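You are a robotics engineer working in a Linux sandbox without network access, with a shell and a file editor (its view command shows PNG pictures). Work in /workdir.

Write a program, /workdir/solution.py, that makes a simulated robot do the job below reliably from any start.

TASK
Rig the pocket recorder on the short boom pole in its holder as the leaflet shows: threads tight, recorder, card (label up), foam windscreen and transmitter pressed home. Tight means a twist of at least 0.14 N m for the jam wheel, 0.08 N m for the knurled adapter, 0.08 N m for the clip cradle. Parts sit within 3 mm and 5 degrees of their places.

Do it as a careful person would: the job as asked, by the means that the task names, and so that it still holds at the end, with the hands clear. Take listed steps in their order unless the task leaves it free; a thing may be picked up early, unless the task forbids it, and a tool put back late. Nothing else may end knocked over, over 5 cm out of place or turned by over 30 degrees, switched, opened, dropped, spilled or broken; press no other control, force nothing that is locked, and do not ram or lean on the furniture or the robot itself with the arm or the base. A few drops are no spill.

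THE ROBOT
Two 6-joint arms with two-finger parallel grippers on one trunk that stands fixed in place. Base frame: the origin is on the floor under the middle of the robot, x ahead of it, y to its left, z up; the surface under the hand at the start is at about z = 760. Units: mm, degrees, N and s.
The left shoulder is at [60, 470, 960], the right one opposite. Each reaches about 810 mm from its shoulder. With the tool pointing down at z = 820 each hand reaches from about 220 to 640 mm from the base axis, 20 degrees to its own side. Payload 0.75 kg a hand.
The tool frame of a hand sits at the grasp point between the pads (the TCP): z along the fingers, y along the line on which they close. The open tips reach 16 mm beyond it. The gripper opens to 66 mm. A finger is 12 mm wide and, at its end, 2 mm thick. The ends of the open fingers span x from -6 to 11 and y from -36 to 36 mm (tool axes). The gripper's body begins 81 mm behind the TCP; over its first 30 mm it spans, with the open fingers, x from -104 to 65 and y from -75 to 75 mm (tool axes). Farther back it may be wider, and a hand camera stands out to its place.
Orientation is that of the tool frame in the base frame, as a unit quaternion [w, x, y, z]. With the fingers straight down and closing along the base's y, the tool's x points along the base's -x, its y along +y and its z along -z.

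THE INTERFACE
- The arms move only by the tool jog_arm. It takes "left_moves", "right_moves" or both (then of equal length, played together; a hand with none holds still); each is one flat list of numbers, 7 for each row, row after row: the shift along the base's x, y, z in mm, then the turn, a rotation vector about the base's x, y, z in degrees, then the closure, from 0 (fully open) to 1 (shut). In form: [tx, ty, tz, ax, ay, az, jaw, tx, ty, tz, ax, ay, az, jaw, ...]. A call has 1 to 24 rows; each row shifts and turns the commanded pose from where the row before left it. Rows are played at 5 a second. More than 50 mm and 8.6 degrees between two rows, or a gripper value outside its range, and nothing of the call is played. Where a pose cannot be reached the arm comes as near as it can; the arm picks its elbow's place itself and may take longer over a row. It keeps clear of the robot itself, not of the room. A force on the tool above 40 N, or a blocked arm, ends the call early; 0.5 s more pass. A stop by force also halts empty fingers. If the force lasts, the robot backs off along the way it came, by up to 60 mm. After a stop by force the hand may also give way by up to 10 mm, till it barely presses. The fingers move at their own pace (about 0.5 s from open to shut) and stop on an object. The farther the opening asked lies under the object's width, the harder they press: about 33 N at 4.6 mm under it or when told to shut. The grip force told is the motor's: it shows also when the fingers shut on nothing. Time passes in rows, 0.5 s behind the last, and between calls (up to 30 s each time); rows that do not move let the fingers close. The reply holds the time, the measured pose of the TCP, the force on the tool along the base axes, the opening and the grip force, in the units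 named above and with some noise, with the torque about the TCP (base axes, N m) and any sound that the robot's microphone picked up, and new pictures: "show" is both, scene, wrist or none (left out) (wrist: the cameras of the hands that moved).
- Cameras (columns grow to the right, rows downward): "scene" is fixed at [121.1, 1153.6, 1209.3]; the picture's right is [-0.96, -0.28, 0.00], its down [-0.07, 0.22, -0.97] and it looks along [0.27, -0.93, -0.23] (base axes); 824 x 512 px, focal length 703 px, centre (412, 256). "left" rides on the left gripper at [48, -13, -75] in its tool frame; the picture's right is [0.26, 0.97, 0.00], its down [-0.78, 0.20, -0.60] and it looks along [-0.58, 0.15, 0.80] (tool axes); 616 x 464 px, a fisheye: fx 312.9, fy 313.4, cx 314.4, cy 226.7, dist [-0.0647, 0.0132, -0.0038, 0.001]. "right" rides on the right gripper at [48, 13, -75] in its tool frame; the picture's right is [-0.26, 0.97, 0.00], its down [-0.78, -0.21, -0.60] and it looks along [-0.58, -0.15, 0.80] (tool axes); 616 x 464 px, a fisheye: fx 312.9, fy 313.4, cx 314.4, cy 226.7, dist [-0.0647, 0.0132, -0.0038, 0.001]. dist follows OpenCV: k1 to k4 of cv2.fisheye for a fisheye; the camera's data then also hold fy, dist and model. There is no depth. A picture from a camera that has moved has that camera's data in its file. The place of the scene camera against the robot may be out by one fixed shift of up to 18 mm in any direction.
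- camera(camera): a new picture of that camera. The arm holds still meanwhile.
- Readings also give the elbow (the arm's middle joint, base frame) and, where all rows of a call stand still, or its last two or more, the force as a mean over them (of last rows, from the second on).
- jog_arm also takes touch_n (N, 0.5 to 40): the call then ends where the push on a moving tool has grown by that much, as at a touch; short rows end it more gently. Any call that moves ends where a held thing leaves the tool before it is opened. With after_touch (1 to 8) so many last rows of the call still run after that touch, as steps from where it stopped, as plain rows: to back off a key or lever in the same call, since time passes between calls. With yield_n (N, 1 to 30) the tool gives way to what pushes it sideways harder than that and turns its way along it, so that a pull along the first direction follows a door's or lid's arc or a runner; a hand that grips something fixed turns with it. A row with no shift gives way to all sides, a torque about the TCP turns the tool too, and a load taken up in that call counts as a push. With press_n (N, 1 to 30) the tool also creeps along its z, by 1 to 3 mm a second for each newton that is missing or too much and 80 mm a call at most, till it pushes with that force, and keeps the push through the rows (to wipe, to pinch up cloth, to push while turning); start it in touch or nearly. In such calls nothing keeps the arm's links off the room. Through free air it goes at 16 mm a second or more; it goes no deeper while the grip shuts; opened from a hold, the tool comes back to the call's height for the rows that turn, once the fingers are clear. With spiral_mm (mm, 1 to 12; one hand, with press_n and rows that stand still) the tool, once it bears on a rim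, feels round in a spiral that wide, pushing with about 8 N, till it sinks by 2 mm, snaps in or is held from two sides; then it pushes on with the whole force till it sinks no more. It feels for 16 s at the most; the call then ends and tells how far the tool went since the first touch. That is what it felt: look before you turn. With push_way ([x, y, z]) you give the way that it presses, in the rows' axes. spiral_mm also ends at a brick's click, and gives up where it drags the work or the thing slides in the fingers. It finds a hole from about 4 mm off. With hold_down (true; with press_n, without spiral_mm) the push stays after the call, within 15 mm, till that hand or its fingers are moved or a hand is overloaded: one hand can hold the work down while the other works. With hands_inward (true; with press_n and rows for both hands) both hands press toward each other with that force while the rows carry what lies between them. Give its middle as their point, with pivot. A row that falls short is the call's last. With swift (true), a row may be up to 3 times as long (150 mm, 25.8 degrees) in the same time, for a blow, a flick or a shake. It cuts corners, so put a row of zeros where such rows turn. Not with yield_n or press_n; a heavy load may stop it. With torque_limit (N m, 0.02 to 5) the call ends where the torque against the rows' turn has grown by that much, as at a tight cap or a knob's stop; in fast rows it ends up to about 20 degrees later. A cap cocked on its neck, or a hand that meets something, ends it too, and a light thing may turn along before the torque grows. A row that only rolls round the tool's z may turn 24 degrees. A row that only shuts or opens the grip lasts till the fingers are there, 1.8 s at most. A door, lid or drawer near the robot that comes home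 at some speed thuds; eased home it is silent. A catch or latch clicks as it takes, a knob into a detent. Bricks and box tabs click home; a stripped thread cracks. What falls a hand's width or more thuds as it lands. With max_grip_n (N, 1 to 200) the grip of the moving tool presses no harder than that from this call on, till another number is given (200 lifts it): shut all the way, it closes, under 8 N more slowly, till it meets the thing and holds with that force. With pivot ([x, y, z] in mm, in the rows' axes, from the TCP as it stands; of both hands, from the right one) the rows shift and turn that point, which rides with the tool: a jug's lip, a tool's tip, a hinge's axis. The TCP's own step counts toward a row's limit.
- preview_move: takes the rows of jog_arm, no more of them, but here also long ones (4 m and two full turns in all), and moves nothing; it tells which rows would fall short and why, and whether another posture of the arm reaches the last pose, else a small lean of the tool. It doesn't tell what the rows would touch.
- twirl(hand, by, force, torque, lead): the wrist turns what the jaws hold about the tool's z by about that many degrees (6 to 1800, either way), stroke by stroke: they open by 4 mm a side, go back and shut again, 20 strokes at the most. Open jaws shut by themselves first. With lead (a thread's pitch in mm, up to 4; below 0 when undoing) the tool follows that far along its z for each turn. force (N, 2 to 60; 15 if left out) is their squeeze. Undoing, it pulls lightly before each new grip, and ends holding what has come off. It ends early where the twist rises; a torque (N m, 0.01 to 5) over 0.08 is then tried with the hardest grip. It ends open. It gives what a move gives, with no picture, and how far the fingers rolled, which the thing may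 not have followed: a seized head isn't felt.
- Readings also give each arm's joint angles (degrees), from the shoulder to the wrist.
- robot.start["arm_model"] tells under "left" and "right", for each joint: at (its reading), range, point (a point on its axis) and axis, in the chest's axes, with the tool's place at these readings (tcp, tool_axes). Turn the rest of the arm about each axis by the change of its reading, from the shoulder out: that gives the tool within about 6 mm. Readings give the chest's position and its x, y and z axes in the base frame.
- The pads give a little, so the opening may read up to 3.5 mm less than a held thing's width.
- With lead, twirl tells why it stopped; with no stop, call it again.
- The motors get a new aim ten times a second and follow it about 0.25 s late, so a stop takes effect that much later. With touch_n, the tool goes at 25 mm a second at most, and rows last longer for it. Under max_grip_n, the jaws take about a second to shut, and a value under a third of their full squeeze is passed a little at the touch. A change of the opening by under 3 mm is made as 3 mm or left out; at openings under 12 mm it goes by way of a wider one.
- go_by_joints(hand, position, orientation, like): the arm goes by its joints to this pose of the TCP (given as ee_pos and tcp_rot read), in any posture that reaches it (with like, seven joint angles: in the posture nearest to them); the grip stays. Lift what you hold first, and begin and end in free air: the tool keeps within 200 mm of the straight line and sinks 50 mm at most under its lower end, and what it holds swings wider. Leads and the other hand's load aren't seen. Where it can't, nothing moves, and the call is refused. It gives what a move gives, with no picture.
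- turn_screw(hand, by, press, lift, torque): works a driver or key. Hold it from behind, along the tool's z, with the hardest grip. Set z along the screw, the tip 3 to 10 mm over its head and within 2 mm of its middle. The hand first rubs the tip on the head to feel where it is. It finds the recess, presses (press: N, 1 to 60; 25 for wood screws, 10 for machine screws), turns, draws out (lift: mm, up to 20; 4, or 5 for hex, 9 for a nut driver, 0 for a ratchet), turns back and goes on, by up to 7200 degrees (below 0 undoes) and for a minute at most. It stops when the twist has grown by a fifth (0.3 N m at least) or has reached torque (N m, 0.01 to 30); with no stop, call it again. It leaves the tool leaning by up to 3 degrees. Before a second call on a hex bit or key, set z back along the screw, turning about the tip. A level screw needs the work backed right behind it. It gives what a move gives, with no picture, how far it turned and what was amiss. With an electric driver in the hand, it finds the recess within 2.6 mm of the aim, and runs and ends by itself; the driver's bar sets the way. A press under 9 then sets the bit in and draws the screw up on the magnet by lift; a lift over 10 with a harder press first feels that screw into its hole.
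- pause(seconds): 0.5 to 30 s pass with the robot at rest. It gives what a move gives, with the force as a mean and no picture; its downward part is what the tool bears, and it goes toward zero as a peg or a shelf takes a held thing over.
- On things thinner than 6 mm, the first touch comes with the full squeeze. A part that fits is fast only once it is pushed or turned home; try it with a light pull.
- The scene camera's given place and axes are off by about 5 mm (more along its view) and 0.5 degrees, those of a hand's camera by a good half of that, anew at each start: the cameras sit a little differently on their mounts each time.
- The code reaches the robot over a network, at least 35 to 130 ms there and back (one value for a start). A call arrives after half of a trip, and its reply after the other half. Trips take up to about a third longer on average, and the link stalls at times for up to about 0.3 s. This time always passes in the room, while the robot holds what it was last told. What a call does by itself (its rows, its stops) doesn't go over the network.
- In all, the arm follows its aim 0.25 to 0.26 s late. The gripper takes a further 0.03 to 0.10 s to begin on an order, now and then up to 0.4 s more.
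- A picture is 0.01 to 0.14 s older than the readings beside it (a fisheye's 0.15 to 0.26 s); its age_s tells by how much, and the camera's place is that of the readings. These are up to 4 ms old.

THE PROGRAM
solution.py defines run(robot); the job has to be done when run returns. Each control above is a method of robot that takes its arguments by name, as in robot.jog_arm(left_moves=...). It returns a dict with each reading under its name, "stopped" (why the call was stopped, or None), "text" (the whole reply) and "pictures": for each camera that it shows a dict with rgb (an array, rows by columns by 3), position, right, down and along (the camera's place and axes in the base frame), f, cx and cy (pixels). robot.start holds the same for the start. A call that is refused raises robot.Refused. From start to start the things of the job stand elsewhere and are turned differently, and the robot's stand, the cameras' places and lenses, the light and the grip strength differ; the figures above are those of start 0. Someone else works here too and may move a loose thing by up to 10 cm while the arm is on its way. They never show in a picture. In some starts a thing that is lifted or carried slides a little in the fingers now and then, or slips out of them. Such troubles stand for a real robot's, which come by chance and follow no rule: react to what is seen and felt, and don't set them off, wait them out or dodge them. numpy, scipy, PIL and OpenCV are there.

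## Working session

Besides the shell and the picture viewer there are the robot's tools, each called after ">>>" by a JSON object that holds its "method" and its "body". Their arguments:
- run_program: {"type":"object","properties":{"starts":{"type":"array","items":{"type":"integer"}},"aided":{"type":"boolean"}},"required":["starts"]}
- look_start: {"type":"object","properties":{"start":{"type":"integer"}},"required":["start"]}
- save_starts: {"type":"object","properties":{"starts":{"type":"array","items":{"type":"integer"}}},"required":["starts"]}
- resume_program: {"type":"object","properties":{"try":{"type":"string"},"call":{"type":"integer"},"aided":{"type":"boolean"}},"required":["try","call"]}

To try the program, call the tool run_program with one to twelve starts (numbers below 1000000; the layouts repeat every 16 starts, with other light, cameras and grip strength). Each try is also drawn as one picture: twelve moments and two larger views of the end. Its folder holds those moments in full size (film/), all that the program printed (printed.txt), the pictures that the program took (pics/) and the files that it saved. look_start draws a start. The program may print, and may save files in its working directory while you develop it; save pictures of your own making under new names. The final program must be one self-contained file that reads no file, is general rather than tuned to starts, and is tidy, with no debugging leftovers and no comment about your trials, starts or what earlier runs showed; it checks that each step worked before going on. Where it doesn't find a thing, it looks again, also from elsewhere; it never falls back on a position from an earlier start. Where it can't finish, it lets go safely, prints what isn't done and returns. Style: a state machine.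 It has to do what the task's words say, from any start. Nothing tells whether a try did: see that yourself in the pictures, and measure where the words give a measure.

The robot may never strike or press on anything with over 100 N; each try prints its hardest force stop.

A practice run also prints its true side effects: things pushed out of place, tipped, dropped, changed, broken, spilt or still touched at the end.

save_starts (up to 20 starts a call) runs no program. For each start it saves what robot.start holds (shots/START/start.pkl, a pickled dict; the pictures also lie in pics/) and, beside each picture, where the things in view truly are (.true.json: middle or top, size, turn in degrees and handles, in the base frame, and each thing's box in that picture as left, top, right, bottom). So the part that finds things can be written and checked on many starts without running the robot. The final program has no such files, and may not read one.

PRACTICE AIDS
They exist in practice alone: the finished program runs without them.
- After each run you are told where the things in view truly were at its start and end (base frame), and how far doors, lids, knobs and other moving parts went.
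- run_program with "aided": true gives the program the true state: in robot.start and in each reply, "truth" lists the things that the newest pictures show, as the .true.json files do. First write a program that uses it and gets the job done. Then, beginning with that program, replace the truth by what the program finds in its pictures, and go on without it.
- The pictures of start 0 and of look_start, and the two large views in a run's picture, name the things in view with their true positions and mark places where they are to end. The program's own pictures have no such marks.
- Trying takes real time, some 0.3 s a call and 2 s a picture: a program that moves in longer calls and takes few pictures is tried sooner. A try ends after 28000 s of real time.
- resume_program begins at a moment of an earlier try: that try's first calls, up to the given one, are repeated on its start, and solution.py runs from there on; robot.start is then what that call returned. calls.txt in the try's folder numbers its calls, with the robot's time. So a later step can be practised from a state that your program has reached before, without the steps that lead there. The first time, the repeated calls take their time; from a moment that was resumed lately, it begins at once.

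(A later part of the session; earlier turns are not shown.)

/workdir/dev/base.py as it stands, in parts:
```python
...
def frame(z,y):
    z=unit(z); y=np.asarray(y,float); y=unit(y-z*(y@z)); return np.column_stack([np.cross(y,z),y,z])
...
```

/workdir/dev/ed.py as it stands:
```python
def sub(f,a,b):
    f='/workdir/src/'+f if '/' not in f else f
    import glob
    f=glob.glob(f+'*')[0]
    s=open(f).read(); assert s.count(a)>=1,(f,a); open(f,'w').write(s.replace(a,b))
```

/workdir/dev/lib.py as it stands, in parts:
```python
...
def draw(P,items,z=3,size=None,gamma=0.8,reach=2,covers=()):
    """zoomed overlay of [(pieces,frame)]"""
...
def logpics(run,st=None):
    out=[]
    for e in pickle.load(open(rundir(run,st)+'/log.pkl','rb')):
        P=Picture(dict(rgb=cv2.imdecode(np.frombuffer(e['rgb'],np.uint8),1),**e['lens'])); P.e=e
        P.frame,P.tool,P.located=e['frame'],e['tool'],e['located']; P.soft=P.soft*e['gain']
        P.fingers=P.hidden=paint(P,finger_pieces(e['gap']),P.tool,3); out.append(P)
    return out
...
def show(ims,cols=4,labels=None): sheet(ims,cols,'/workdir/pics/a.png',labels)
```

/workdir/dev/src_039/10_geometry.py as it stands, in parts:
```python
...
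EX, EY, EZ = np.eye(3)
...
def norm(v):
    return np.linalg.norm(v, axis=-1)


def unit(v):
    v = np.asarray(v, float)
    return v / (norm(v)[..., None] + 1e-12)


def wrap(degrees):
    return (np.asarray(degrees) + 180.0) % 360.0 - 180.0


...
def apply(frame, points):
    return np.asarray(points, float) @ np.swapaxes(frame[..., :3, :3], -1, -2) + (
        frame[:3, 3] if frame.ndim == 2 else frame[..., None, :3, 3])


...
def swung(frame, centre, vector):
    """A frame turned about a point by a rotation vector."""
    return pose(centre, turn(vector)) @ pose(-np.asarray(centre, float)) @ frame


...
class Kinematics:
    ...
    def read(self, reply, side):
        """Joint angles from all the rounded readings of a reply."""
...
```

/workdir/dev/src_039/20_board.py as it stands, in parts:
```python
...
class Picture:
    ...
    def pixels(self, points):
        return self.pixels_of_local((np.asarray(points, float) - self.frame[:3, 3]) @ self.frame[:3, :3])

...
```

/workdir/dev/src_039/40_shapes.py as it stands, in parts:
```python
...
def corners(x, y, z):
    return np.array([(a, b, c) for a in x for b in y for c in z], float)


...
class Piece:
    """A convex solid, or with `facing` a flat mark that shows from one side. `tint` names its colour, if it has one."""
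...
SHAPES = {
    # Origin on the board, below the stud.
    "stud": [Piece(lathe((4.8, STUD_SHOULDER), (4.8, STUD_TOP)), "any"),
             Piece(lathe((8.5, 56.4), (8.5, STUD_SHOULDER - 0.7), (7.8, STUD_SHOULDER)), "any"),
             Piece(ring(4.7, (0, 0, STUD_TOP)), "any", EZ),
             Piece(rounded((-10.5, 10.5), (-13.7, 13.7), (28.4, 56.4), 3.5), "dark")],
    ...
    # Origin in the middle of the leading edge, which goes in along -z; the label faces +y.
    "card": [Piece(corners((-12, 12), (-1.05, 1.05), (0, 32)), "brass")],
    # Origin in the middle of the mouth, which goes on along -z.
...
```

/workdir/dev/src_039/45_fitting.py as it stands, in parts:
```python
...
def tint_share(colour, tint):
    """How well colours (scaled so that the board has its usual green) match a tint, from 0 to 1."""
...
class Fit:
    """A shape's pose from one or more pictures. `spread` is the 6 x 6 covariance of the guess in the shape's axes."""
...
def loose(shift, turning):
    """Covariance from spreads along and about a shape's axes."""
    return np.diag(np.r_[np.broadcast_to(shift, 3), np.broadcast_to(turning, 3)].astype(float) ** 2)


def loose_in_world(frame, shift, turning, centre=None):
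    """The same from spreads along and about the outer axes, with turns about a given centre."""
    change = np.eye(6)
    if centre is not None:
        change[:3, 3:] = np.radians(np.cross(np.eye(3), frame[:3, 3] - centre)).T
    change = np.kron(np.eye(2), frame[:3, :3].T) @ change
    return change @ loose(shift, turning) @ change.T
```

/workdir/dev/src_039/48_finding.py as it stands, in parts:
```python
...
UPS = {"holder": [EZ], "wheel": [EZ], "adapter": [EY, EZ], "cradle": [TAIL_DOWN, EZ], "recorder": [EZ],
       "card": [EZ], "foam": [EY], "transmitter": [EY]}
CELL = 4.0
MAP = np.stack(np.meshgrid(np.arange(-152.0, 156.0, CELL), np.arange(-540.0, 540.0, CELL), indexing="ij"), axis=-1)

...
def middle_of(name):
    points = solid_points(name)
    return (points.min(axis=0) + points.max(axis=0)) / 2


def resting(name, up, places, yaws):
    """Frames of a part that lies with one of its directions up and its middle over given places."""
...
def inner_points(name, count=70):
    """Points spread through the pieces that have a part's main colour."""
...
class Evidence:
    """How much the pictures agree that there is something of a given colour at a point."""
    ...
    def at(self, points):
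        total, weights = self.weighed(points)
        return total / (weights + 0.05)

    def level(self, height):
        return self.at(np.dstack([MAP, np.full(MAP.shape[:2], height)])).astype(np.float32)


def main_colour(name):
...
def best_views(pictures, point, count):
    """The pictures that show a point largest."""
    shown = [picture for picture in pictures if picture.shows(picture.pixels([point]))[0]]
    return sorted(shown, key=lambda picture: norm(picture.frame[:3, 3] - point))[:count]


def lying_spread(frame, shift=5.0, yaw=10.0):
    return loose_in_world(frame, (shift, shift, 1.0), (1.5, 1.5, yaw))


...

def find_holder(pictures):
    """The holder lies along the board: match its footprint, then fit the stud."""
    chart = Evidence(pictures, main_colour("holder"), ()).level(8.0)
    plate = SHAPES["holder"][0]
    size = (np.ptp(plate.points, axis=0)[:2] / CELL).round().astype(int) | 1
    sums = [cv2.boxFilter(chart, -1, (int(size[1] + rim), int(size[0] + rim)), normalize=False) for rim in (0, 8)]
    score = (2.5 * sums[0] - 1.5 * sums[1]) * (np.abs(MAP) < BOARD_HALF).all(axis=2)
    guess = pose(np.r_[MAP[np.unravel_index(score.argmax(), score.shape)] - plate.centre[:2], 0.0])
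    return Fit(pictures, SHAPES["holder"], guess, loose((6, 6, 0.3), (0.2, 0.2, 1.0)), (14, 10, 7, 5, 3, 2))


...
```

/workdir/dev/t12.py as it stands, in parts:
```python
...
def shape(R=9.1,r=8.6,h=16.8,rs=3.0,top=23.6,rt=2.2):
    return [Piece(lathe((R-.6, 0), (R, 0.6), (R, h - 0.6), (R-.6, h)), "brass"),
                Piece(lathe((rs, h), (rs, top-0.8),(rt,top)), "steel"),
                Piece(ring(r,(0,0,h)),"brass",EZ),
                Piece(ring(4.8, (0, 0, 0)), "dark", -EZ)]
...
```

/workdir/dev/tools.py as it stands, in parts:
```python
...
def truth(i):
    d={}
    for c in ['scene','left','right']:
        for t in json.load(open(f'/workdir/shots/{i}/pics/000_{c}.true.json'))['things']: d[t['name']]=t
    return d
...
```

```bash
cd /workdir; cat src/85_pressing* src/90_machine*; cat dev/rec.py dev/x.py dev/build.py
```

```text
# ----------------------------------------------------------------------------------------------------------------------
# The push fits
# ----------------------------------------------------------------------------------------------------------------------
class Port:
    """Where a part sits on its host, how far it goes in along its -z, the push that starts it, and the hardest push
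    that the host stands without being held."""

    def __init__(self, host, home, depth, touch, force):
        self.host, self.home, self.depth, self.touch, self.force = host, home, depth, touch, force


PORTS = {"recorder": Port("cradle", pose((0.0, 9.8, CRADLE_FLOOR + 1.2)), 17.8, 2.0, 28.0),
         "card": Port("recorder", pose(SLOT - 24.4 * EX, np.column_stack([EY, EZ, EX])), 24.4, 1.5, 10.0),
         "foam": Port("recorder", pose((0.0, 57.3, 15.0), np.column_stack([-EX, EZ, EY])), 23.5, 2.5, 11.0),
         "transmitter": Port("recorder", pose(JACK + (0.0, 13.8, 0.8), np.column_stack([EX, EZ, -EY])), 13.8, 3.0, 5.0)}
# What is tried each time that a part stands at the rim of its port: a share of the starting push, and circles to rub in.
FEELING = ((0.0, ()), (0.3, ()), (1.0, ()), (1.0, (1.2,)), (1.0, (1.2, 2.4)), (1.4, (1.2,)), (1.4, ()))
FINGER_ENDS = corners((-0.8, 8.8), (-1.8, 1.8), (14.8,))


class Rigger(Screwer):
    def __init__(self, robot):
        super().__init__(robot)
        self.fitted, self.snapped, self.pressed, self.pops = set(), set(), set(), 0

    def heard(self, sound):
        return sum(hand.sounds.count(sound) for hand in self.hands.values())

    def home(self, name):
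        return self.parts[PORTS[name].host] @ PORTS[name].home

    def aimed(self, hand, out, offset=(0.0, 0.0)):
        """The tool frame that holds the load so far out of its home."""
        return self.home(hand.load) @ pose((*offset, out)) @ inverse(hand.seat)

    def standing(self, name, frame):
        """How far a part stands out of its home, and how far beside the way there."""
        place = (inverse(self.home(name)) @ frame)[:3, 3]
        return place[2], norm(place[:2])

    def guided(self, hand):
        """A narrow port decides where the load runs; steering against that would only jam it."""
        return (inverse(self.home(hand.load)) @ hand.part)[:2, 3] * (0.7 if hand.load in ("card", "transmitter") else 0.0)

    def sight(self, hand, carried=False):
        """Look at the load, and in the same picture at the recorder if that is where the load goes."""
        picture, name = self.inspect(hand, carried), hand.load
        if PORTS[name].host == "recorder":
            seen = picture.tool @ inverse(hand.tool)
            covers = self.covers("recorder", "holder", "stud") + [(SHAPES[name], picture.tool @ hand.seat)]
            fit = Fit([picture], SHAPES["recorder"], seen @ self.parts["recorder"], loose(1.2, 0.2), (8, 6, 4, 3, 2, 2),
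                      covers)
            note('sight', step_to(seen @ self.parts["recorder"], fit.frame), round(fit.quality, 2), round(fit.seen, 2))
            if fit.quality > 0.4 and fit.seen > 0.08:
                self.parts["recorder"] = inverse(seen) @ fit.frame

    def feel_in(self, hand, offset):
        """Move the load on toward its port, and feel round for the mouth where it meets the rim. True once it is in."""
        name, port, point, way = hand.load, PORTS[hand.load], hand.seat[:3, 3], -self.home(hand.load)[:3, 2]
        stands, out = 0, self.standing(name, hand.part)[0]
        while stands < len(FEELING):
            share, circles = FEELING[stands]
            force = share * port.touch * (out < port.depth + 3.0)
            if out > port.depth - 2.0:
                hand.plunge(self.aimed(hand, min(out - 1.0, port.depth - 0.5), offset), point, way, circles, force)
            else:
                hand.push(self.aimed(hand, 0.0, self.guided(hand)), point, way, force, min(port.depth - out, 3.5))
            rel(self, hand, 'enter %g %g' % (force, len(circles)))
            before, (out, beside) = out, self.standing(name, hand.part)
            stands += before - out < 0.6
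            if out < port.depth - 4.0:
                self.inspect(hand)
                out, beside = self.standing(name, hand.part)
                if out < port.depth - 3.0:
                    return beside < 4.0
                stands += 1
        return False

    def enter(self, hand):
        """Bring the load into the mouth of its port."""
        depth, way = PORTS[hand.load].depth, -self.home(hand.load)[:3, 2]
        self.travel(hand, hand.calibration.joints(self.aimed(hand, depth + 22.0)))
        self.sight(hand, carried=True)
        for attempt in range(4):
            offset = self.random.normal(0.0, 0.4 * attempt, 2)
            hand.slide(self.aimed(hand, depth + 12.0), 4.0)
            self.sight(hand)
            hand.settle(self.aimed(hand, depth + 7.0), hand.seat[:3, 3], way, across=0.6, tries=4)
            self.sight(hand)
            hand.settle(self.aimed(hand, depth + 3.5, offset), hand.seat[:3, 3], way, across=0.4, tries=4)
            rel(self, hand, 'near')
            if self.feel_in(hand, offset):
                return
            hand.relax()
            hand.slide(shifted(hand.tool, (self.standing(hand.load, hand.part)[0] - depth - 12.0) * way), 4.0, free=False)
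        raise Trouble("the %s did not go into its place" % hand.load)

    def insert(self, name):
        """Fetch a part and start it in its port."""
        if name not in self.fitted:
            self.snapped.discard(name)
            way = [self.home(name) @ pose(out * EZ) for out in (PORTS[name].depth + 22.0, PORTS[name].depth, 0.0)]
            self.enter(self.fetch(name, np.array([way]), (PORTS[name].host, "cradle"))[0])

    def line_up(self, hand):
        """Lower the recorder to the cradle's floor so that it misses the lip at the tail."""
        for _ in range(4):
            hand.settle(self.aimed(hand, 5.0), hand.seat[:3, 3], across=0.6)
            for _ in range(2):
                hand.plunge(self.aimed(hand, 1.0), hand.seat[:3, 3], -EZ)
                rel(self, hand, 'lined')
            if abs((inverse(self.home("recorder")) @ hand.part)[1, 3]) < 1.0:
                break

    def press(self, hand):
        """Push the load on, harder where it stands, till it snaps, leaves its way or stands the hardest push."""
        name, port, way = hand.load, PORTS[hand.load], -self.home(hand.load)[:3, 2]
        force, snaps, offset = 0.5 * port.touch, self.heard("snap"), self.guided(hand)
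        out, beside = self.standing(name, hand.part)
        while force <= port.force and out > -4.0 and beside < 5.0 and self.heard("snap") == snaps:
            hand.push(self.aimed(hand, 0.0, offset), hand.seat[:3, 3], way, force, np.clip(out, 1.0, 3.0))
            rel(self, hand, 'press %g' % force)
            before, (out, beside) = out, self.standing(name, hand.part)
            force += max(1.0, port.force / 10.0) * (before - out < 0.7)

    def touch(self, hand, name, way):
        """Set the shut finger tips on the outer end of a fitted part. Gives their place and the point that touches."""
        azimuth, lean, spin = corners(np.arange(0, 360, 15), np.arange(30, 91, 10), np.arange(0, 360, 45)).T
        turns = tool_turns(azimuth, lean, spin)
        turns = turns[turns[:, :, 2] @ way > 0.55]
        leads = np.exp(way @ turns @ FINGER_ENDS.T)
        tips = leads @ FINGER_ENDS / leads.sum(axis=1, keepdims=True)

        def tools():
            end = apply(self.parts[name], solid_points(name)[:, 2].max() * EZ)
            return pose(end - (turns @ tips[..., None])[..., 0], turns)

        steps = np.stack([shifted(tools(), -back * way) for back in (30.0, -5.0)], axis=1)
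        ease = self.ease(hand, steps, 0.0, self.boxes(name)) + 1.5 * turns[:, :, 2] @ way
        best = ease.argmax()
        if not np.isfinite(ease[best]):
            raise Trouble("the %s hand does not reach the %s" % (hand.side, name))
        note('touch', hand.side, turns[best][:, 2], turns[best][:, 0], ease[best])
        self.out.add(hand.side)
        self.go(hand, hand.calibration.joints(steps[best, 0]), 0.0)
        self.refit(name, [hand.look()], 1.5, 2.0)
        goal, tip = tools()[best], tips[best]
        hand.slide(shifted(goal, -8.0 * way), 5.0)
        hand.settle(shifted(goal, -4.0 * way), tip, way, across=1.0, angle=3.0)
        for _ in range(2):
            hand.plunge(goal, tip, way, force=1.0)
            note('touched', hand.miss(goal, tip), hand.force)
        return goal, tip

    def press_between(self):
        """Push the transmitter with the left finger tips while the right ones hold the rig against that at its nose."""
        left, right, way = self.hands["left"], self.hands["right"], -self.home("transmitter")[:3, 2]
        snaps = self.heard("snap")
        nose, tail = self.touch(right, "foam", -way), self.touch(left, "transmitter", way)
        hardest, force = min(24.0, left.strongest(tail[1], way), right.strongest(nose[1], way) + 4.0), 2.0
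        while force < hardest and self.heard("snap") == snaps and not (left.stopped or right.stopped):
            force = min(force + 2.5, hardest)
            right.push(*nose, -way, force - 4.0, 1.0)
            left.push(*tail, way, force, 1.0)
            note('between', CALLS[0], round(force, 1), right.miss(*nose)[:3], right.force, left.miss(*tail)[:3], left.force)
            if max(norm(right.miss(*nose)[:3]), norm(left.miss(*tail)[:3])) > 14.0:
                break
        for force in np.arange(force - 7.0, 0.0, -5.0):
            for hand, contact, sense in ((left, tail, 1.0), (right, nose, -1.0)):
                hand.push(*contact, sense * way, force, 0.0)
        left.relax()
        right.relax()
        left.slide(shifted(left.tool, -30.0 * way))
        right.slide(shifted(right.tool, 30.0 * way))

    def measure_recorder(self):
        """Look at the recorder in its cradle and at the stud below it, and take the cradle's turn from it."""
        frame, pictures = self.parts["recorder"], []
        for _ in range(2):
            pictures = self.views(apply(frame, middle_of("recorder")), 160.0, 2, pictures, elevation=50.0,
                                  without=("cradle", *PORTS))
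            covers = [(SHAPES[name], frame @ PORTS[name].home) for name in self.fitted - {"recorder"}]
            fit = self.fit_near(pictures, SHAPES["recorder"], frame, loose((2.0, 2.0, 3.0), (1.5, 1.5, 4.0)), covers)
            if fit.quality > 0.25:
                for name in self.fitted - {"recorder"}:
                    self.parts[name] = fit.frame @ inverse(frame) @ self.parts[name]
                self.parts["recorder"] = fit.frame
                self.parts["cradle"] = self.on_stud(THREADS["cradle"].home, yaw_of(fit.frame))
                stack = self.fit_stack(pictures, ("wheel", "adapter"), self.covers("holder", "stud", "wheel", "adapter"))
                if stack.quality > 0.3:
                    self.move_stud(stack.frame[:3, 3])
                note('recorder', step_to(self.home("recorder"), fit.frame), round(yaw_of(fit.frame), 1), round(fit.quality, 2), 'stack', stack.frame[:2, 3], round(stack.quality, 2))
                return
        self.fitted.discard("recorder")
        raise Lost("the recorder was not seen in the cradle")

    def measure_fit(self, name):
        """Look at a part in its port, and tell how far it is from its home."""
        self.measure_recorder()
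        if name == "recorder":
            out, beside = self.standing(name, self.parts[name])
            return max(out, 0.4 * beside)
        frame, pictures = self.home(name) @ pose(max(0.0, self.standing(name, self.parts[name])[0]) * EZ), []
        for _ in range(2):
            pictures = self.views(apply(frame, 28.0 * EZ if name == "card" else middle_of(name)), 150.0, 2, pictures,
                                  elevation=50.0, without=("cradle", "recorder", name))
            fit = max((Fit(pictures, SHAPES[name], frame @ pose(out * EZ), loose((1.5, 1.5, 3.0), 1.5),
                           (14, 10, 7, 5, 3, 2, 2), [(SHAPES["recorder"], self.parts["recorder"])])
                       for out in (0.0, -5.0, 5.0, 10.0)), key=lambda fit: fit.quality)
            note('fit', name, step_to(self.home(name), fit.frame), round(fit.quality, 2))
            if fit.quality > 0.25:
                self.parts[name] = fit.frame
                return self.standing(name, fit.frame)[0]
        self.fitted.discard(name)
        raise Lost("the %s was not seen in its place" % name)

    def is_home(self, name, pressed_twice):
        """A part is home if it has snapped and looks so; without the snap only after two pushes, and if it is very near."""
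        return self.measure_fit(name) < (2.5 if name in self.snapped else 1.2 if pressed_twice else -np.inf)

    def press_home(self, name):
        """Press a started part home, taking hold of it anew if need be, and see that it is there."""
        if name in self.pressed:
            return
        (hand, grip), snaps, again = self.holds[name], self.heard("snap"), name in self.fitted
        if hand.load or not self.is_home(name, False):
            if not hand.load and name != "transmitter":
                self.fitted.discard(name)
                self.take(hand, name, grip)
            if hand.load:
                if name == "recorder":
                    self.line_up(hand)
                self.press(hand)
                self.release(hand)
            self.fitted.add(name)
            if name == "transmitter" and self.heard("snap") == snaps:
                self.press_between()
            if self.heard("snap") > snaps:
                self.snapped.add(name)
            if not self.is_home(name, again):
                raise Trouble("the %s is not home" % name)
        self.pressed.add(name)
        if name == "recorder":
            self.pops = self.heard("pop")

    def keep_tight(self, always):
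        """A push on one part may have undone the recorder's clip or the cradle's thread: see to that."""
        out, beside = self.standing("recorder", self.parts["recorder"])
        if self.heard("pop") > self.pops or out > 2.5 or beside > 5.0:
            self.pressed.discard("recorder")
            self.snapped.discard("recorder")
            raise Lost("the recorder has come loose")
        if always or self.cradle_to_turn() > 2.0:
            self.crank(("cradle", *self.fitted))
            self.measure_recorder()
            if self.cradle_to_turn() > 4.0:
                raise Trouble("the cradle is not at its stop")
# ----------------------------------------------------------------------------------------------------------------------
# The state machine
# ----------------------------------------------------------------------------------------------------------------------
# State: (action, its arguments, the next state, the state to go back to if the part is not where it was put).
STATES = {
    "find the parts": (Rigger.take_stock, (), "start the wheel", None),
    "start the wheel": (Rigger.start_thread, ("wheel",), "tighten the wheel", None),
    "tighten the wheel": (Rigger.run_down, ("wheel",), "start the adapter", "start the wheel"),
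    "start the adapter": (Rigger.start_thread, ("adapter",), "tighten the adapter", None),
    "tighten the adapter": (Rigger.run_down, ("adapter",), "start the cradle", "start the adapter"),
    "start the cradle": (Rigger.start_thread, ("cradle",), "tighten the cradle", None),
    "tighten the cradle": (Rigger.tighten_cradle, (), "set in the recorder", "start the cradle"),
    "set in the recorder": (Rigger.insert, ("recorder",), "press the recorder home", None),
    "press the recorder home": (Rigger.press_home, ("recorder",), "set in the card", "set in the recorder"),
    "set in the card": (Rigger.insert, ("card",), "press the card home", None),
    "press the card home": (Rigger.press_home, ("card",), "keep the rig tight", "set in the card"),
    "keep the rig tight": (Rigger.keep_tight, (False,), "set on the foam", "set in the recorder"),
    "set on the foam": (Rigger.insert, ("foam",), "press the foam home", None),
    "press the foam home": (Rigger.press_home, ("foam",), "set in the transmitter", "set on the foam"),
    "set in the transmitter": (Rigger.insert, ("transmitter",), "press the transmitter home", None),
    "press the transmitter home": (Rigger.press_home, ("transmitter",), "leave the rig tight", "set in the transmitter"),
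    "leave the rig tight": (Rigger.keep_tight, (True,), None, "set in the recorder"),
}
TRIES = 6


def work(rigger, state):
    """Go through the states; a state that fails is tried again. Gives the state that could not be done, if any."""
    failures = dict.fromkeys(STATES, 0)
    while state:
        action, arguments, following, earlier = STATES[state]
        enter_state(rigger, state)
        try:
            action(rigger, *arguments)
            state = following
        except Trouble as trouble:
            print("%s: %s" % (state, trouble))
            note('TROUBLE', CALLS[0], state, trouble)
            failures[state] += 1
            rigger.let_go(keep=failures[state] % 2 == 1 and failures[state] < TRIES and not isinstance(trouble, Slid))
            if failures[state] == TRIES:
                return state
            if isinstance(trouble, Lost) and earlier:
                state = earlier
    return None


def run(robot):
    rigger = Rigger(robot)
    stuck = work(rigger, "find the parts")
    rigger.clear_hands()
    print("Not done: " + ", ".join(list(STATES)[list(STATES).index(stuck):]) if stuck else "The recorder is rigged.")
import pickle, time, traceback
LOG = []
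_out = open('notes.txt', 'w')
np.set_printoptions(linewidth=200, suppress=True, precision=1)


def note(*a):
    print(*a, file=_out, flush=True)


_look = Hand.look


def _logged_look(self, cells=0):
    guess = self.tool @ self.calibration.mount
    p = _look(self, cells)
    LOG.append(dict(side=self.side, rgb=p.rgb, lens=dict(f=p.focal[0], fy=p.focal[1], cx=p.centre[0], cy=p.centre[1], dist=p.dist),
                    frame=p.frame, tool=p.tool, located=p.located, gap=self.gap, gain=self.gain, q=self.q, load=self.load, seat=self.seat,
                    call=CALLS[0], time=self.time, truth=self.robot.last.get('truth')))
    note('look', len(LOG) - 1, 'call', CALLS[0], self.side, p.located, small_steps(guess, p.frame))
    return p


Hand.look = _logged_look
CALLS = [0]


class Counted:
    def __init__(self, robot):
        self.robot, self.start, self.Refused = robot, robot.start, robot.Refused

    def __getattr__(self, name):
        def call(**k):
            CALLS[0] += 1
            r = getattr(self.robot, name)(**k)
            self.__dict__['last'] = r
            t = [l for l in r['text'].split('\n') if not (l.startswith(('time', 'left_', 'right_', 'chest', 'stops so')) or 'joints allow' in l)]
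            if name != 'camera' and (t or r.get('stopped')):
                note('   call', CALLS[0], name, r.get('stopped'), t)
            return r
        return call


def off_truth(B, name, frame):
    """fitted middle minus true centre, fitted and true tilt"""
    for t in LOG[-1].get('truth') or []:
        if t['name'] == NAMES[name]:
            pts = apply(frame, solid_points(name))
            return 'TRUTH %s tilt %d/%d' % (apply(frame, middle_of(name)) + TRUE_BOARD(ROBOT[0]) - t['centre'], tilt_of(frame), t['tilt'])
    return ''


def dump():
    for e in LOG:
        if not isinstance(e['rgb'], bytes):
            e['rgb'] = cv2.imencode('.png', e['rgb'])[1].tobytes()
    pickle.dump(LOG, open('log.pkl', 'wb'))
    pickle.dump(READS, open('reads.pkl', 'wb'))


_run = run


def experiment(robot):
    ROBOT.append(robot)
    if 'STATE' in globals():
        B = restore(robot, STATE)
        B.__class__ = Rigger
        print('stuck', work(B, B.extra['state']))
        for side in list(B.out): B.park(B.hands[side])
    else:
        _run(robot)


ROBOT, TW = [], []


def enter_state(B, state):
    B.extra = dict(state=state)
    if CALLS[0] and 'truth' in ROBOT[0].start:
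        r = ROBOT[0].camera(camera=list(B.out)[0])
        for t in r.get('truth', []):
            if t['name'] in [NAMES[k] for k in NAMES if k in PREVIOUS[0] or (k == 'adapter' and 'tighten the cradle' == PREVIOUS[0]) or (k == 'cradle' and 'press' in PREVIOUS[0])]: note('   TRUE', t['name'], t['centre'], t['yaw'], t['tilt'])
    PREVIOUS[0] = state
    checkpoint(B, state + ' t=%d' % max(h.time for h in B.hands.values()))


PREVIOUS = ['']


def run(robot):
    try:
        experiment(Counted(robot))
    except Exception:
        note(traceback.format_exc())
        print(traceback.format_exc()[-600:])
    dump()


def state_of(B):
    return dict(board=B.board, parts=B.parts, fixtures=B.fixtures, out=B.out, to_turn=B.to_turn, fitted=B.fitted, pressed=B.pressed, snapped=B.snapped, pops=B.pops, slides=B.slides, stop_yaw=B.stop_yaw, holds={k: (h.side, g) for k, (h, g) in B.holds.items()}, extra=getattr(B, 'extra', {}),
                hands={s: {k: v for k, v in h.__dict__.items() if k not in ('robot', 'reply', 'calibration', 'kinematics')}
                       | dict(cal={k: v for k, v in h.calibration.__dict__.items() if k != 'kinematics'}, kin=h.kinematics.__dict__)
                       for s, h in B.hands.items()})


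def checkpoint(B, tag=''):
    pickle.dump(state_of(B), open('state_%d.pkl' % CALLS[0], 'wb'))
    note('CHECKPOINT', CALLS[0], tag)


def restore(robot, text):
    import base64, zlib
    s = pickle.loads(zlib.decompress(base64.b64decode(text)))
    B = Bench.__new__(Bench)
    B.board, B.parts, B.fixtures, B.out, B.extra = s['board'], s['parts'], s['fixtures'], s['out'], s['extra']
    B.random, B.hands, B.pictures = np.random.default_rng(1), {}, []
    for side, d in s['hands'].items():
        h = B.hands[side] = Hand.__new__(Hand)
        h.kinematics = Kinematics.__new__(Kinematics)
        h.kinematics.__dict__.update(d.pop('kin'))
        h.calibration = Calibration.__new__(Calibration)
        h.calibration.__dict__.update(d.pop('cal'), kinematics=h.kinematics)
        h.__dict__.update(d, robot=robot)
    CALLS[0] = RESUMED_AT
    B.to_turn = s.get('to_turn', {'wheel': 1380.0})
    B.fitted, B.slides, B.stop_yaw = s.get('fitted', set()), s['slides'], s['stop_yaw']
    B.pressed, B.pops, B.snapped = s['pressed'], s['pops'], s.get('snapped', set())
    B.holds = {k: (B.hands[side], g) for k, (side, g) in s.get('holds', {}).items()}
    return B


def true_of(robot, B, name):
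    for t in robot.camera(camera='scene').get('truth', []):
        if name in t['name']:
            return np.array(t['centre']) - TRUE_BOARD(robot), t['yaw'], t['tilt']


def TRUE_BOARD(robot, keep=[]):
    if not keep:
        for t in robot.start['truth']:
            if t['name'] == 'work board':
                keep.append(np.array([t['centre'][0], t['centre'][1], 771.0]))
    return keep[0]


READS = []
_send = Hand.send


def _logged_send(self, *a, **k):
    r = _send(self, *a, **k)
    READS.append(dict(side=self.side, call=CALLS[0], q=self.q, aim=self.aim, force=self.force, moment=self.moment, gap=self.gap))
    return r


Hand.send = _logged_send
def tr(robot, name, cam='right'):
    r = robot.camera(camera=cam)
    for t in r['truth']:
        if t['name'] in [NAMES.get(n, n) for n in name.split()]:
            note('   TRUE', t['name'], t['centre'], t['yaw'], t['tilt'])


NAMES = {'wheel': 'jam wheel', 'adapter': 'knurled adapter', 'cradle': 'clip cradle', 'recorder': 'pocket recorder', 'card': 'recorder card',
         'foam': 'foam windscreen', 'transmitter': 'plug-in transmitter', 'pole': 'short boom pole'}


def sh(h, tag):
    note(tag, 'c', CALLS[0], 'part', (h.tool @ h.seat)[:3, 3], 'tilt %.1f' % tilt_of(h.tool @ h.seat), 'yaw %.1f' % yaw_of(h.tool @ h.seat), 'F', h.force, 'spin %.2f' % (h.moment @ h.tool[:3, 2]), 'Mz %.2f' % h.moment[2], 'gap', h.gap)


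def rel(B, h, tag):
    note(tag, CALLS[0], step_to(B.home(h.load), h.part), 'F', h.force, h.gap)
import glob,sys,base64,zlib
parts=[open(f).read() for f in sorted(glob.glob('/workdir/src/*.py'))]
for f in sys.argv[1:]:
    if ':' in f:
        run,call=f.split(':'); d=glob.glob(f'/workdir/runs/{run}*')[0]
        parts.append('RESUMED_AT=%s\nSTATE=%r'%(call,base64.b64encode(zlib.compress(open(f'{d}/state_{call}.pkl','rb').read())).decode()))
    else: parts.append(open(f).read())
open('/workdir/solution.py','w').write('\n\n\n'.join(p.strip('\n') for p in parts)+'\n')
```

```bash
cd /workdir/dev; cat lib.py ed.py; cat n.sh s.sh; ls /workdir/runs | tail -15; df -h /workdir | tail -1
```

```text
import glob,pickle,json,os,sys,time
for _f in sorted(glob.glob('/workdir/src/*.py')): exec(compile(open(_f).read(),_f,'exec'))
from tools import sheet,save,zoom,truth,start
np.set_printoptions(linewidth=200,suppress=True,precision=2)
def told(d): return pose(d['position'],Rotation.from_matrix(np.column_stack([d['right'],d['down'],d['along']])).as_matrix())
def oldlog(run): return pickle.load(open(glob.glob(f'/workdir/runs/{run}*/log.pkl')[0],'rb'))
def pics(name='loc004'):
    out=[]
    for e in pickle.load(open(f'/workdir/dev/{name}.pkl','rb')):
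        P=Picture(e['data']); P.frame=e['frame']; P.e=e; out.append(P)
    return out
def plane(P,frame,u0,u1,v0,v1,res,gamma=1.0,tick=10):
    """picture resampled on the xy plane of frame"""
    us=np.arange(u0,u1,res); vs=np.arange(v1,v0,-res); U,V=np.meshgrid(us,vs)
    px=P.pixels(apply(frame,np.stack([U,V,0*U],-1).reshape(-1,3))).reshape(U.shape+(2,)).astype(np.float32)
    im=cv2.remap(P.rgb,px[...,0],px[...,1],cv2.INTER_CUBIC); im=(255*(im/255.)**gamma).astype(np.uint8)
    for u in range(int(math.ceil(u0/tick))*tick,int(u1),tick):
        x=int((u-u0)/res); cv2.line(im,(x,0),(x,8),(255,255,0),1); cv2.putText(im,str(u),(x-10,20),0,0.38,(255,255,0),1,cv2.LINE_AA)
        for v in range(int(math.ceil(v0/tick))*tick,int(v1),tick): im[max(0,int((v1-v)/res)-1):int((v1-v)/res)+1,max(0,x-1):x+1]=(255,0,255)
    for v in range(int(math.ceil(v0/tick))*tick,int(v1),tick):
        y=int((v1-v)/res); cv2.line(im,(0,y),(8,y),(255,255,0),1); cv2.putText(im,str(v),(10,y+4),0,0.38,(255,255,0),1,cv2.LINE_AA)
    return im
def draw(P,items,z=3,size=None,gamma=0.8,reach=2,covers=()):
    """zoomed overlay of [(pieces,frame)]"""
    Es=[Edges(P,p,f,reach,covers) for p,f in items]; Es=[e for e in Es if e.count]
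    px=np.vstack([e.pixels for e in Es]) if Es else np.array([[0,0],[616,464]]); c=(px.min(0)+px.max(0))/2
    size=size or 400; z=min(6,size/(np.ptp(px,axis=0).max()+24)); o=c-size/2/z
    M=np.array([[1/z,0,o[0]],[0,1/z,o[1]]]); im=cv2.warpAffine(P.rgb,M,(size,size),flags=cv2.INTER_CUBIC|cv2.WARP_INVERSE_MAP)
    im=(255*(im/255.)**gamma).astype(np.uint8)
    for e in Es:
        for p,s,of in zip(e.pixels,e.strength,e.offset):
            u=((p-o)*z*4).round().astype(int); cv2.circle(im,tuple(map(int,u)),4,(0,255,255) if s>.25 and abs(of)<1 else (255,0,255),-1,cv2.LINE_AA,2)
    return im
def balance(P):
    g=is_green(P.soft); P.soft=P.soft*(np.array([140,180,148])/np.median(P.soft[g],axis=0)).astype(np.float32)
def rundir(run,st=None): return sorted(glob.glob(f'/workdir/runs/{run:03d}_start{st if st is not None else "*"}'))[0]
def logpics(run,st=None):
    out=[]
    for e in pickle.load(open(rundir(run,st)+'/log.pkl','rb')):
        P=Picture(dict(rgb=cv2.imdecode(np.frombuffer(e['rgb'],np.uint8),1),**e['lens'])); P.e=e
        P.frame,P.tool,P.located=e['frame'],e['tool'],e['located']; P.soft=P.soft*e['gain']
        P.fingers=P.hidden=paint(P,finger_pieces(e['gap']),P.tool,3); out.append(P)
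    return out
NAMES={'wheel':'jam wheel','adapter':'knurled adapter','cradle':'clip cradle','recorder':'pocket recorder','card':'recorder card','foam':'foam windscreen','transmitter':'plug-in transmitter'}
def true_places(st):
    T=truth(st%16); b=np.array(T['work board']['centre'],float); b[2]=771
    return {k:(np.array(T[v]['centre'])-b,T[v]['yaw'],T[v]['tilt']) for k,v in NAMES.items()}
def note(*a): print(*a)
class FakeRobot:
    def __init__(s,st): s.start=start(st)
def true_frames(st):
    T=true_places(st); out={}
    out['holder']=flat(75.3,.2,0,0); out['stud']=flat(75.3,.2,0,0)
    def put(n,up,yaw_dir,axis):
        F=resting(n,up,T[n][0][:2],0.0); d=F[:3,axis]; out[n]=squared_up(n,resting(n,up,T[n][0][:2],yaw_dir-math.degrees(math.atan2(d[1],d[0]))))
    put('wheel',EZ,0,0); put('adapter',EY,T['adapter'][1]-90,2); put('cradle',TAIL_DOWN if T['cradle'][2]>10 else EZ,T['cradle'][1]+90,1)
    put('recorder',EZ,T['recorder'][1]+90,1); put('card',EZ,180,1); put('foam',EY,0,2); put('transmitter',EY,180,2)
    return out
def fake(st,cls=None):
    B=(cls or Handler)(FakeRobot(st)); T=truth(st); b=np.array(T['work board']['centre'],float); b[2]=771; B.board=b
    for h in B.hands.values(): h.calibration.terms[:3]=b
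    B.parts=true_frames(st); B.fixtures=boxes_at(np.eye(4),[((-112,-100),(266,298),(0,16)),((-83,-67),(-300,-260),(0,14))])
    return B
def held(run,st,name):
    L=logpics(run,st); return [(i,P,L[i+1].e['seat'] if i+1<len(L) else P.e['seat']) for i,P in enumerate(L) if P.e['load']==name]
def show(ims,cols=4,labels=None): sheet(ims,cols,'/workdir/pics/a.png',labels)
def sub(f,a,b):
    f='/workdir/src/'+f if '/' not in f else f
    import glob
    f=glob.glob(f+'*')[0]
    s=open(f).read(); assert s.count(a)>=1,(f,a); open(f,'w').write(s.replace(a,b))
#!/bin/bash
grep -v -e '^look.*True' -e tight/ $(ls -d /workdir/runs/${1:-}* | tail -1)/notes.txt | sed 's/np.float64//g;s/None//;s/  */ /g;s/ spin.*gap/ gap/' | cut -c1-${2:-150}
#!/bin/bash
# summary of a run: states with call numbers, troubles, stops
for d in /workdir/runs/${1}_*; do echo "== $(basename $d) $(grep -c CHECKPOINT $d/notes.txt) states; last: $(grep CHECKPOINT $d/notes.txt | tail -1 | cut -c12-)"; grep -e TROUBLE -e '^   call' -e Error $d/notes.txt | grep -v "None \['heard: snap'\]" | sed 's/(the readings.*//; s/; the commanded.*//' | cut -c1-${2:-150} | head -${3:-12}; done
036_start8
037_start1
037_start2
037_start4
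037_start5
038_start4
038_start6
038_start7
039_start0
039_start10
039_start11
039_start12
039_start14
039_start15
039_start9
/dev/vda        252G  5.6G   76G   7% /
```

```bash
cd /workdir/dev; cat > t1.py <<'E'
from lib import *
ims=[];labs=[]
for st,idx in ((12,range(77,81)),(15,range(89,93))):
    L=logpics(39,st)
    for i in idx:
        P=L[i]
        sh_=tint_share(P.soft,'brass'); 
        sh_=cv2.GaussianBlur(sh_.astype(np.float32),(0,0),6)
        T=[t for t in (P.e['truth'] or []) if t['name']=='recorder card']
        b=np.array(truth(st)['work board']['centre'],float); b[2]=771
        if T: c=np.array(T[0]['centre'])-b; print(st,i,c,T[0]['yaw'],T[0]['tilt'],norm(P.frame[:3,3]-c)); last=c
        px=P.pixels([last])[0]
        M=np.array([[.33,0,px[0]-66],[0,.33,px[1]-66]]); ims.append(cv2.warpAffine(P.rgb,M,(400,400),flags=cv2.INTER_CUBIC|cv2.WARP_INVERSE_MAP)); labs.append(f'{st}:{i}')
show(ims,4,labs)
E
python t1.py
```

```text
12 77 [ -55. -285.    8.] -69.0 110 196.25550585586905
12 78 [ -55. -285.    8.] -69.0 110 180.69681094536168
12 79 [ -55. -285.    8.] -69.0 110 299.2100551727045
12 80 [ -55. -285.    8.] -69.0 110 306.56204781526617
15 89 [ -32. -287.    1.] -35.0 90 188.57270716136142
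15 90 [ -32. -287.    1.] -35.0 90 200.07457148184164
15 91 [ -32. -287.    1.] -35.0 90 174.97784944308344
15 92 [ -32. -287.    1.] -35.0 90 172.95717087292508
```

View /workdir/pics/a.png

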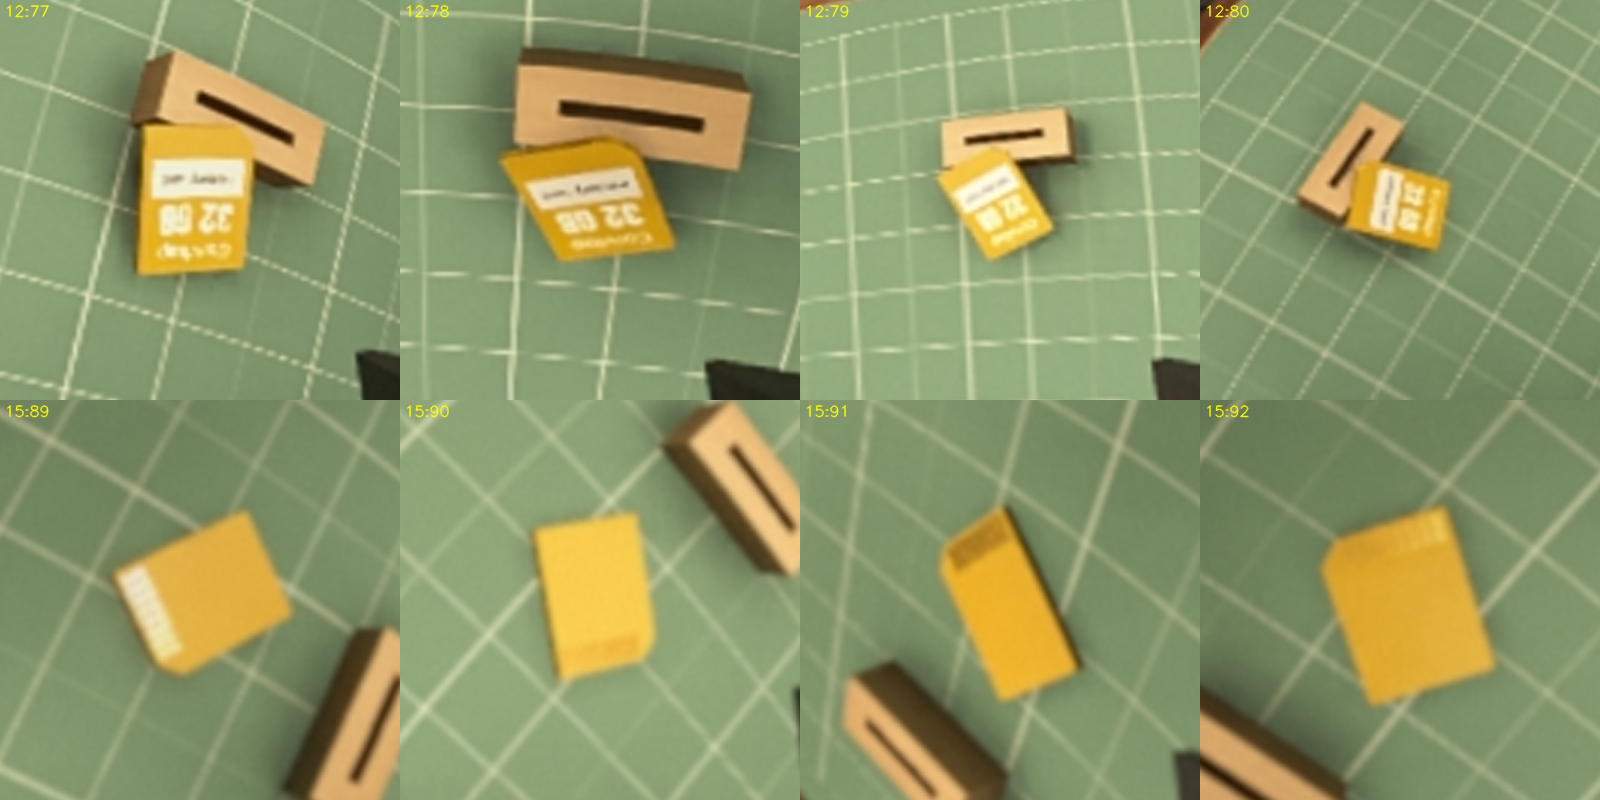

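```bash
cd /workdir/dev; cat > e.py <<'E'
from ed import sub
sub('40','''    "card": [Piece(corners((-12, 12), (-1.05, 1.05), (0, 32)), "brass")],''',
'''    "card": [Piece([(x, y, z) for x, z in ((-12, 0), (8, 0), (12, 4), (12, 32), (-12, 32)) for y in (-1.05, 1.05)], "brass")],''')
sub('48','''CELL = 4.0
''','''# What else may point up after a fall.
FALLEN_UPS = {"wheel": [], "adapter": [-EZ], "recorder": [-EZ, EX, -EX, EY], "card": [EY], "foam": [EX, EZ],
              "cradle": [EY, *unit([(0.0, -0.3, -0.96), (0.98, -0.21, 0.0), (-0.98, -0.21, 0.0)])],
              "transmitter": [EX, -EZ]}
CELL = 4.0
''')
s=open('/workdir/src/48_finding.py').read()
a=s.index('def lying_spread'); b=s.index('def find_holder')
s=s[:a]+'''def lying_spread(frame, shift=5.0, yaw=10.0, tilt=1.5):
    return loose_in_world(frame, (shift, shift, 0.5 + tilt / 3.0), (tilt, tilt, yaw))


def blobs(name, up, evidence, near, radius):
    """For each blob of a part's colour and size, the frames in which the part would fill it best."""
    inner = inner_points(name)
    lying = apply(resting(name, up, (0.0, 0.0), 0.0), inner)
    size = np.sqrt(np.prod(np.ptp(lying[:, :2], axis=0) + 4.0)) / CELL
    chart = evidence.level(lying[:, 2].mean())
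    chart = cv2.GaussianBlur(chart, (0, 0), 0.25 * size) - 0.7 * cv2.GaussianBlur(chart, (0, 0), 0.9 * size)
    chart[norm(MAP - near[:2]) > radius] = 0.0
    steps = np.linspace(-1.0, 1.0, 5) * (2.0 + 0.6 * size)
    offsets, yaws = corners(steps, steps, (0,))[:, :2], np.arange(0.0, 360.0, 360.0 if name == "wheel" else 15.0)
    for _ in range(4):
        cell = np.unravel_index(chart.argmax(), chart.shape)
        if chart[cell] < 0.08:
            return
        chart[norm(MAP - MAP[cell]) < 0.8 * size * CELL + 8.0] = 0.0
        frames = resting(name, up, (MAP[cell] + offsets)[None], yaws[:, None])
        scores = evidence.at(apply(frames.reshape(-1, 4, 4), inner)).mean(axis=1).reshape(frames.shape[:2])
        tops, guesses = scores.max(axis=1), []
        while len(guesses) < 4 and tops.max() > max(0.25, 0.8 * scores.max()):
            index = tops.argmax()
            tops[np.abs(wrap(yaws - yaws[index])) < 50.0] = 0.0
            guesses.append(frames[index, scores[index].argmax()])
        yield guesses


def search(name, pictures, covers, near=np.zeros(3), radius=1e3, fallen=False):
    """The best fit of a part to the blobs of its colour; its `merit` is over 0.3 or so for the real thing.
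    A part that has `fallen` may lie on any side, and may lean on something."""
    def fitted(guess, tilt):
        fit = Fit(best_views(pictures, apply(guess, middle_of(name)), 4), SHAPES[name], guess,
                  lying_spread(guess, 6.0, 15.0, tilt), (14, 10, 7, 5, 3, 2, 2), covers)
        fit.merit = fit.quality * min(1.0, 1.5 * evidence.at(apply(fit.frame, inner)).mean(), 2.5 * fit.seen)
        return fit

    evidence, inner, fits = Evidence(pictures, main_colour(name), covers), inner_points(name), []
    for up in UPS[name] + FALLEN_UPS[name] * fallen:
        for guesses in blobs(name, up, evidence, near, radius):
            fits += [fitted(guess, 1.5) for guess in guesses]
            if fallen:
                fits += [fitted(fitted(guess, 15.0).frame, 6.0) for guess in guesses]
            if any(fit.merit > 0.55 for fit in fits):
                break
    return max(fits, key=lambda fit: fit.merit, default=None)


'''+s[b:]
open('/workdir/src/48_finding.py','w').write(s)
E
python e.py; cat > t2.py <<'E'
from lib import *
ims=[];labs=[]
for st,idx,c in ((12,(77,78),(-55,-285,8)),(15,(89,90),(-32,-287,1)),(12,(79,80),(-55,-285,8)),(15,(91,92),(-32,-287,1))):
    L=logpics(39,st); Ps=[L[i] for i in idx]
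    t=time.time(); f=search('card',Ps,(),np.array(c,float),60,True); 
    print(st,round(f.merit,2),apply(f.frame,middle_of('card')),f.frame[2,:3],time.time()-t)
    for v in (0*EX,180*EX,180*EY,180*EZ):
        g=swung(f.frame,apply(f.frame,middle_of('card')),f.frame[:3,:3]@v)
        k=Fit(Ps,SHAPES['card'],g,loose(0.5,1.0),(3,2,2)); print('   ',v,round(k.quality,3),k.frame[2,:3])
    ims+=[draw(P,[(SHAPES['card'],f.frame)]) for P in Ps]
show(ims,4)
E
python t2.py
```

```text
12 0.81 [ -54.87 -286.37    8.58] [ 0.13  0.93 -0.35] 1.0687689781188965
    [0. 0. 0.] 0.8 [ 0.13  0.93 -0.35]
    [180.   0.   0.] 0.715 [ 0.13 -0.93  0.35]
    [  0. 180.   0.] 0.753 [-0.12  0.93  0.35]
    [  0.   0. 180.] 0.704 [-0.13 -0.93 -0.35]
15 0.73 [ -32.34 -288.69    2.22] [ 0.08  1.   -0.03] 0.7435615062713623
    [0. 0. 0.] 0.731 [ 0.08  1.   -0.03]
    [180.   0.   0.] 0.72 [ 0.08 -1.    0.03]
    [  0. 180.   0.] 0.695 [-0.08  1.    0.03]
    [  0.   0. 180.] 0.789 [-0.08 -1.   -0.03]
12 0.8 [ -54.67 -286.51    8.19] [ 0.14  0.94 -0.31] 0.7451245784759521
    [0. 0. 0.] 0.794 [ 0.14  0.94 -0.31]
    [180.   0.   0.] 0.715 [ 0.14 -0.94  0.31]
    [  0. 180.   0.] 0.72 [-0.14  0.94  0.31]
    [  0.   0. 180.] 0.709 [-0.14 -0.94 -0.31]
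15 0.82 [ -32.3  -288.63    1.08] [-0.  1.  0.] 0.9109125137329102
    [0. 0. 0.] 0.813 [-0.  1.  0.]
    [180.   0.   0.] 0.813 [-0. -1. -0.]
    [  0. 180.   0.] 0.804 [ 0.  1. -0.]
    [  0.   0. 180.] 0.897 [ 0. -1.  0.]
```

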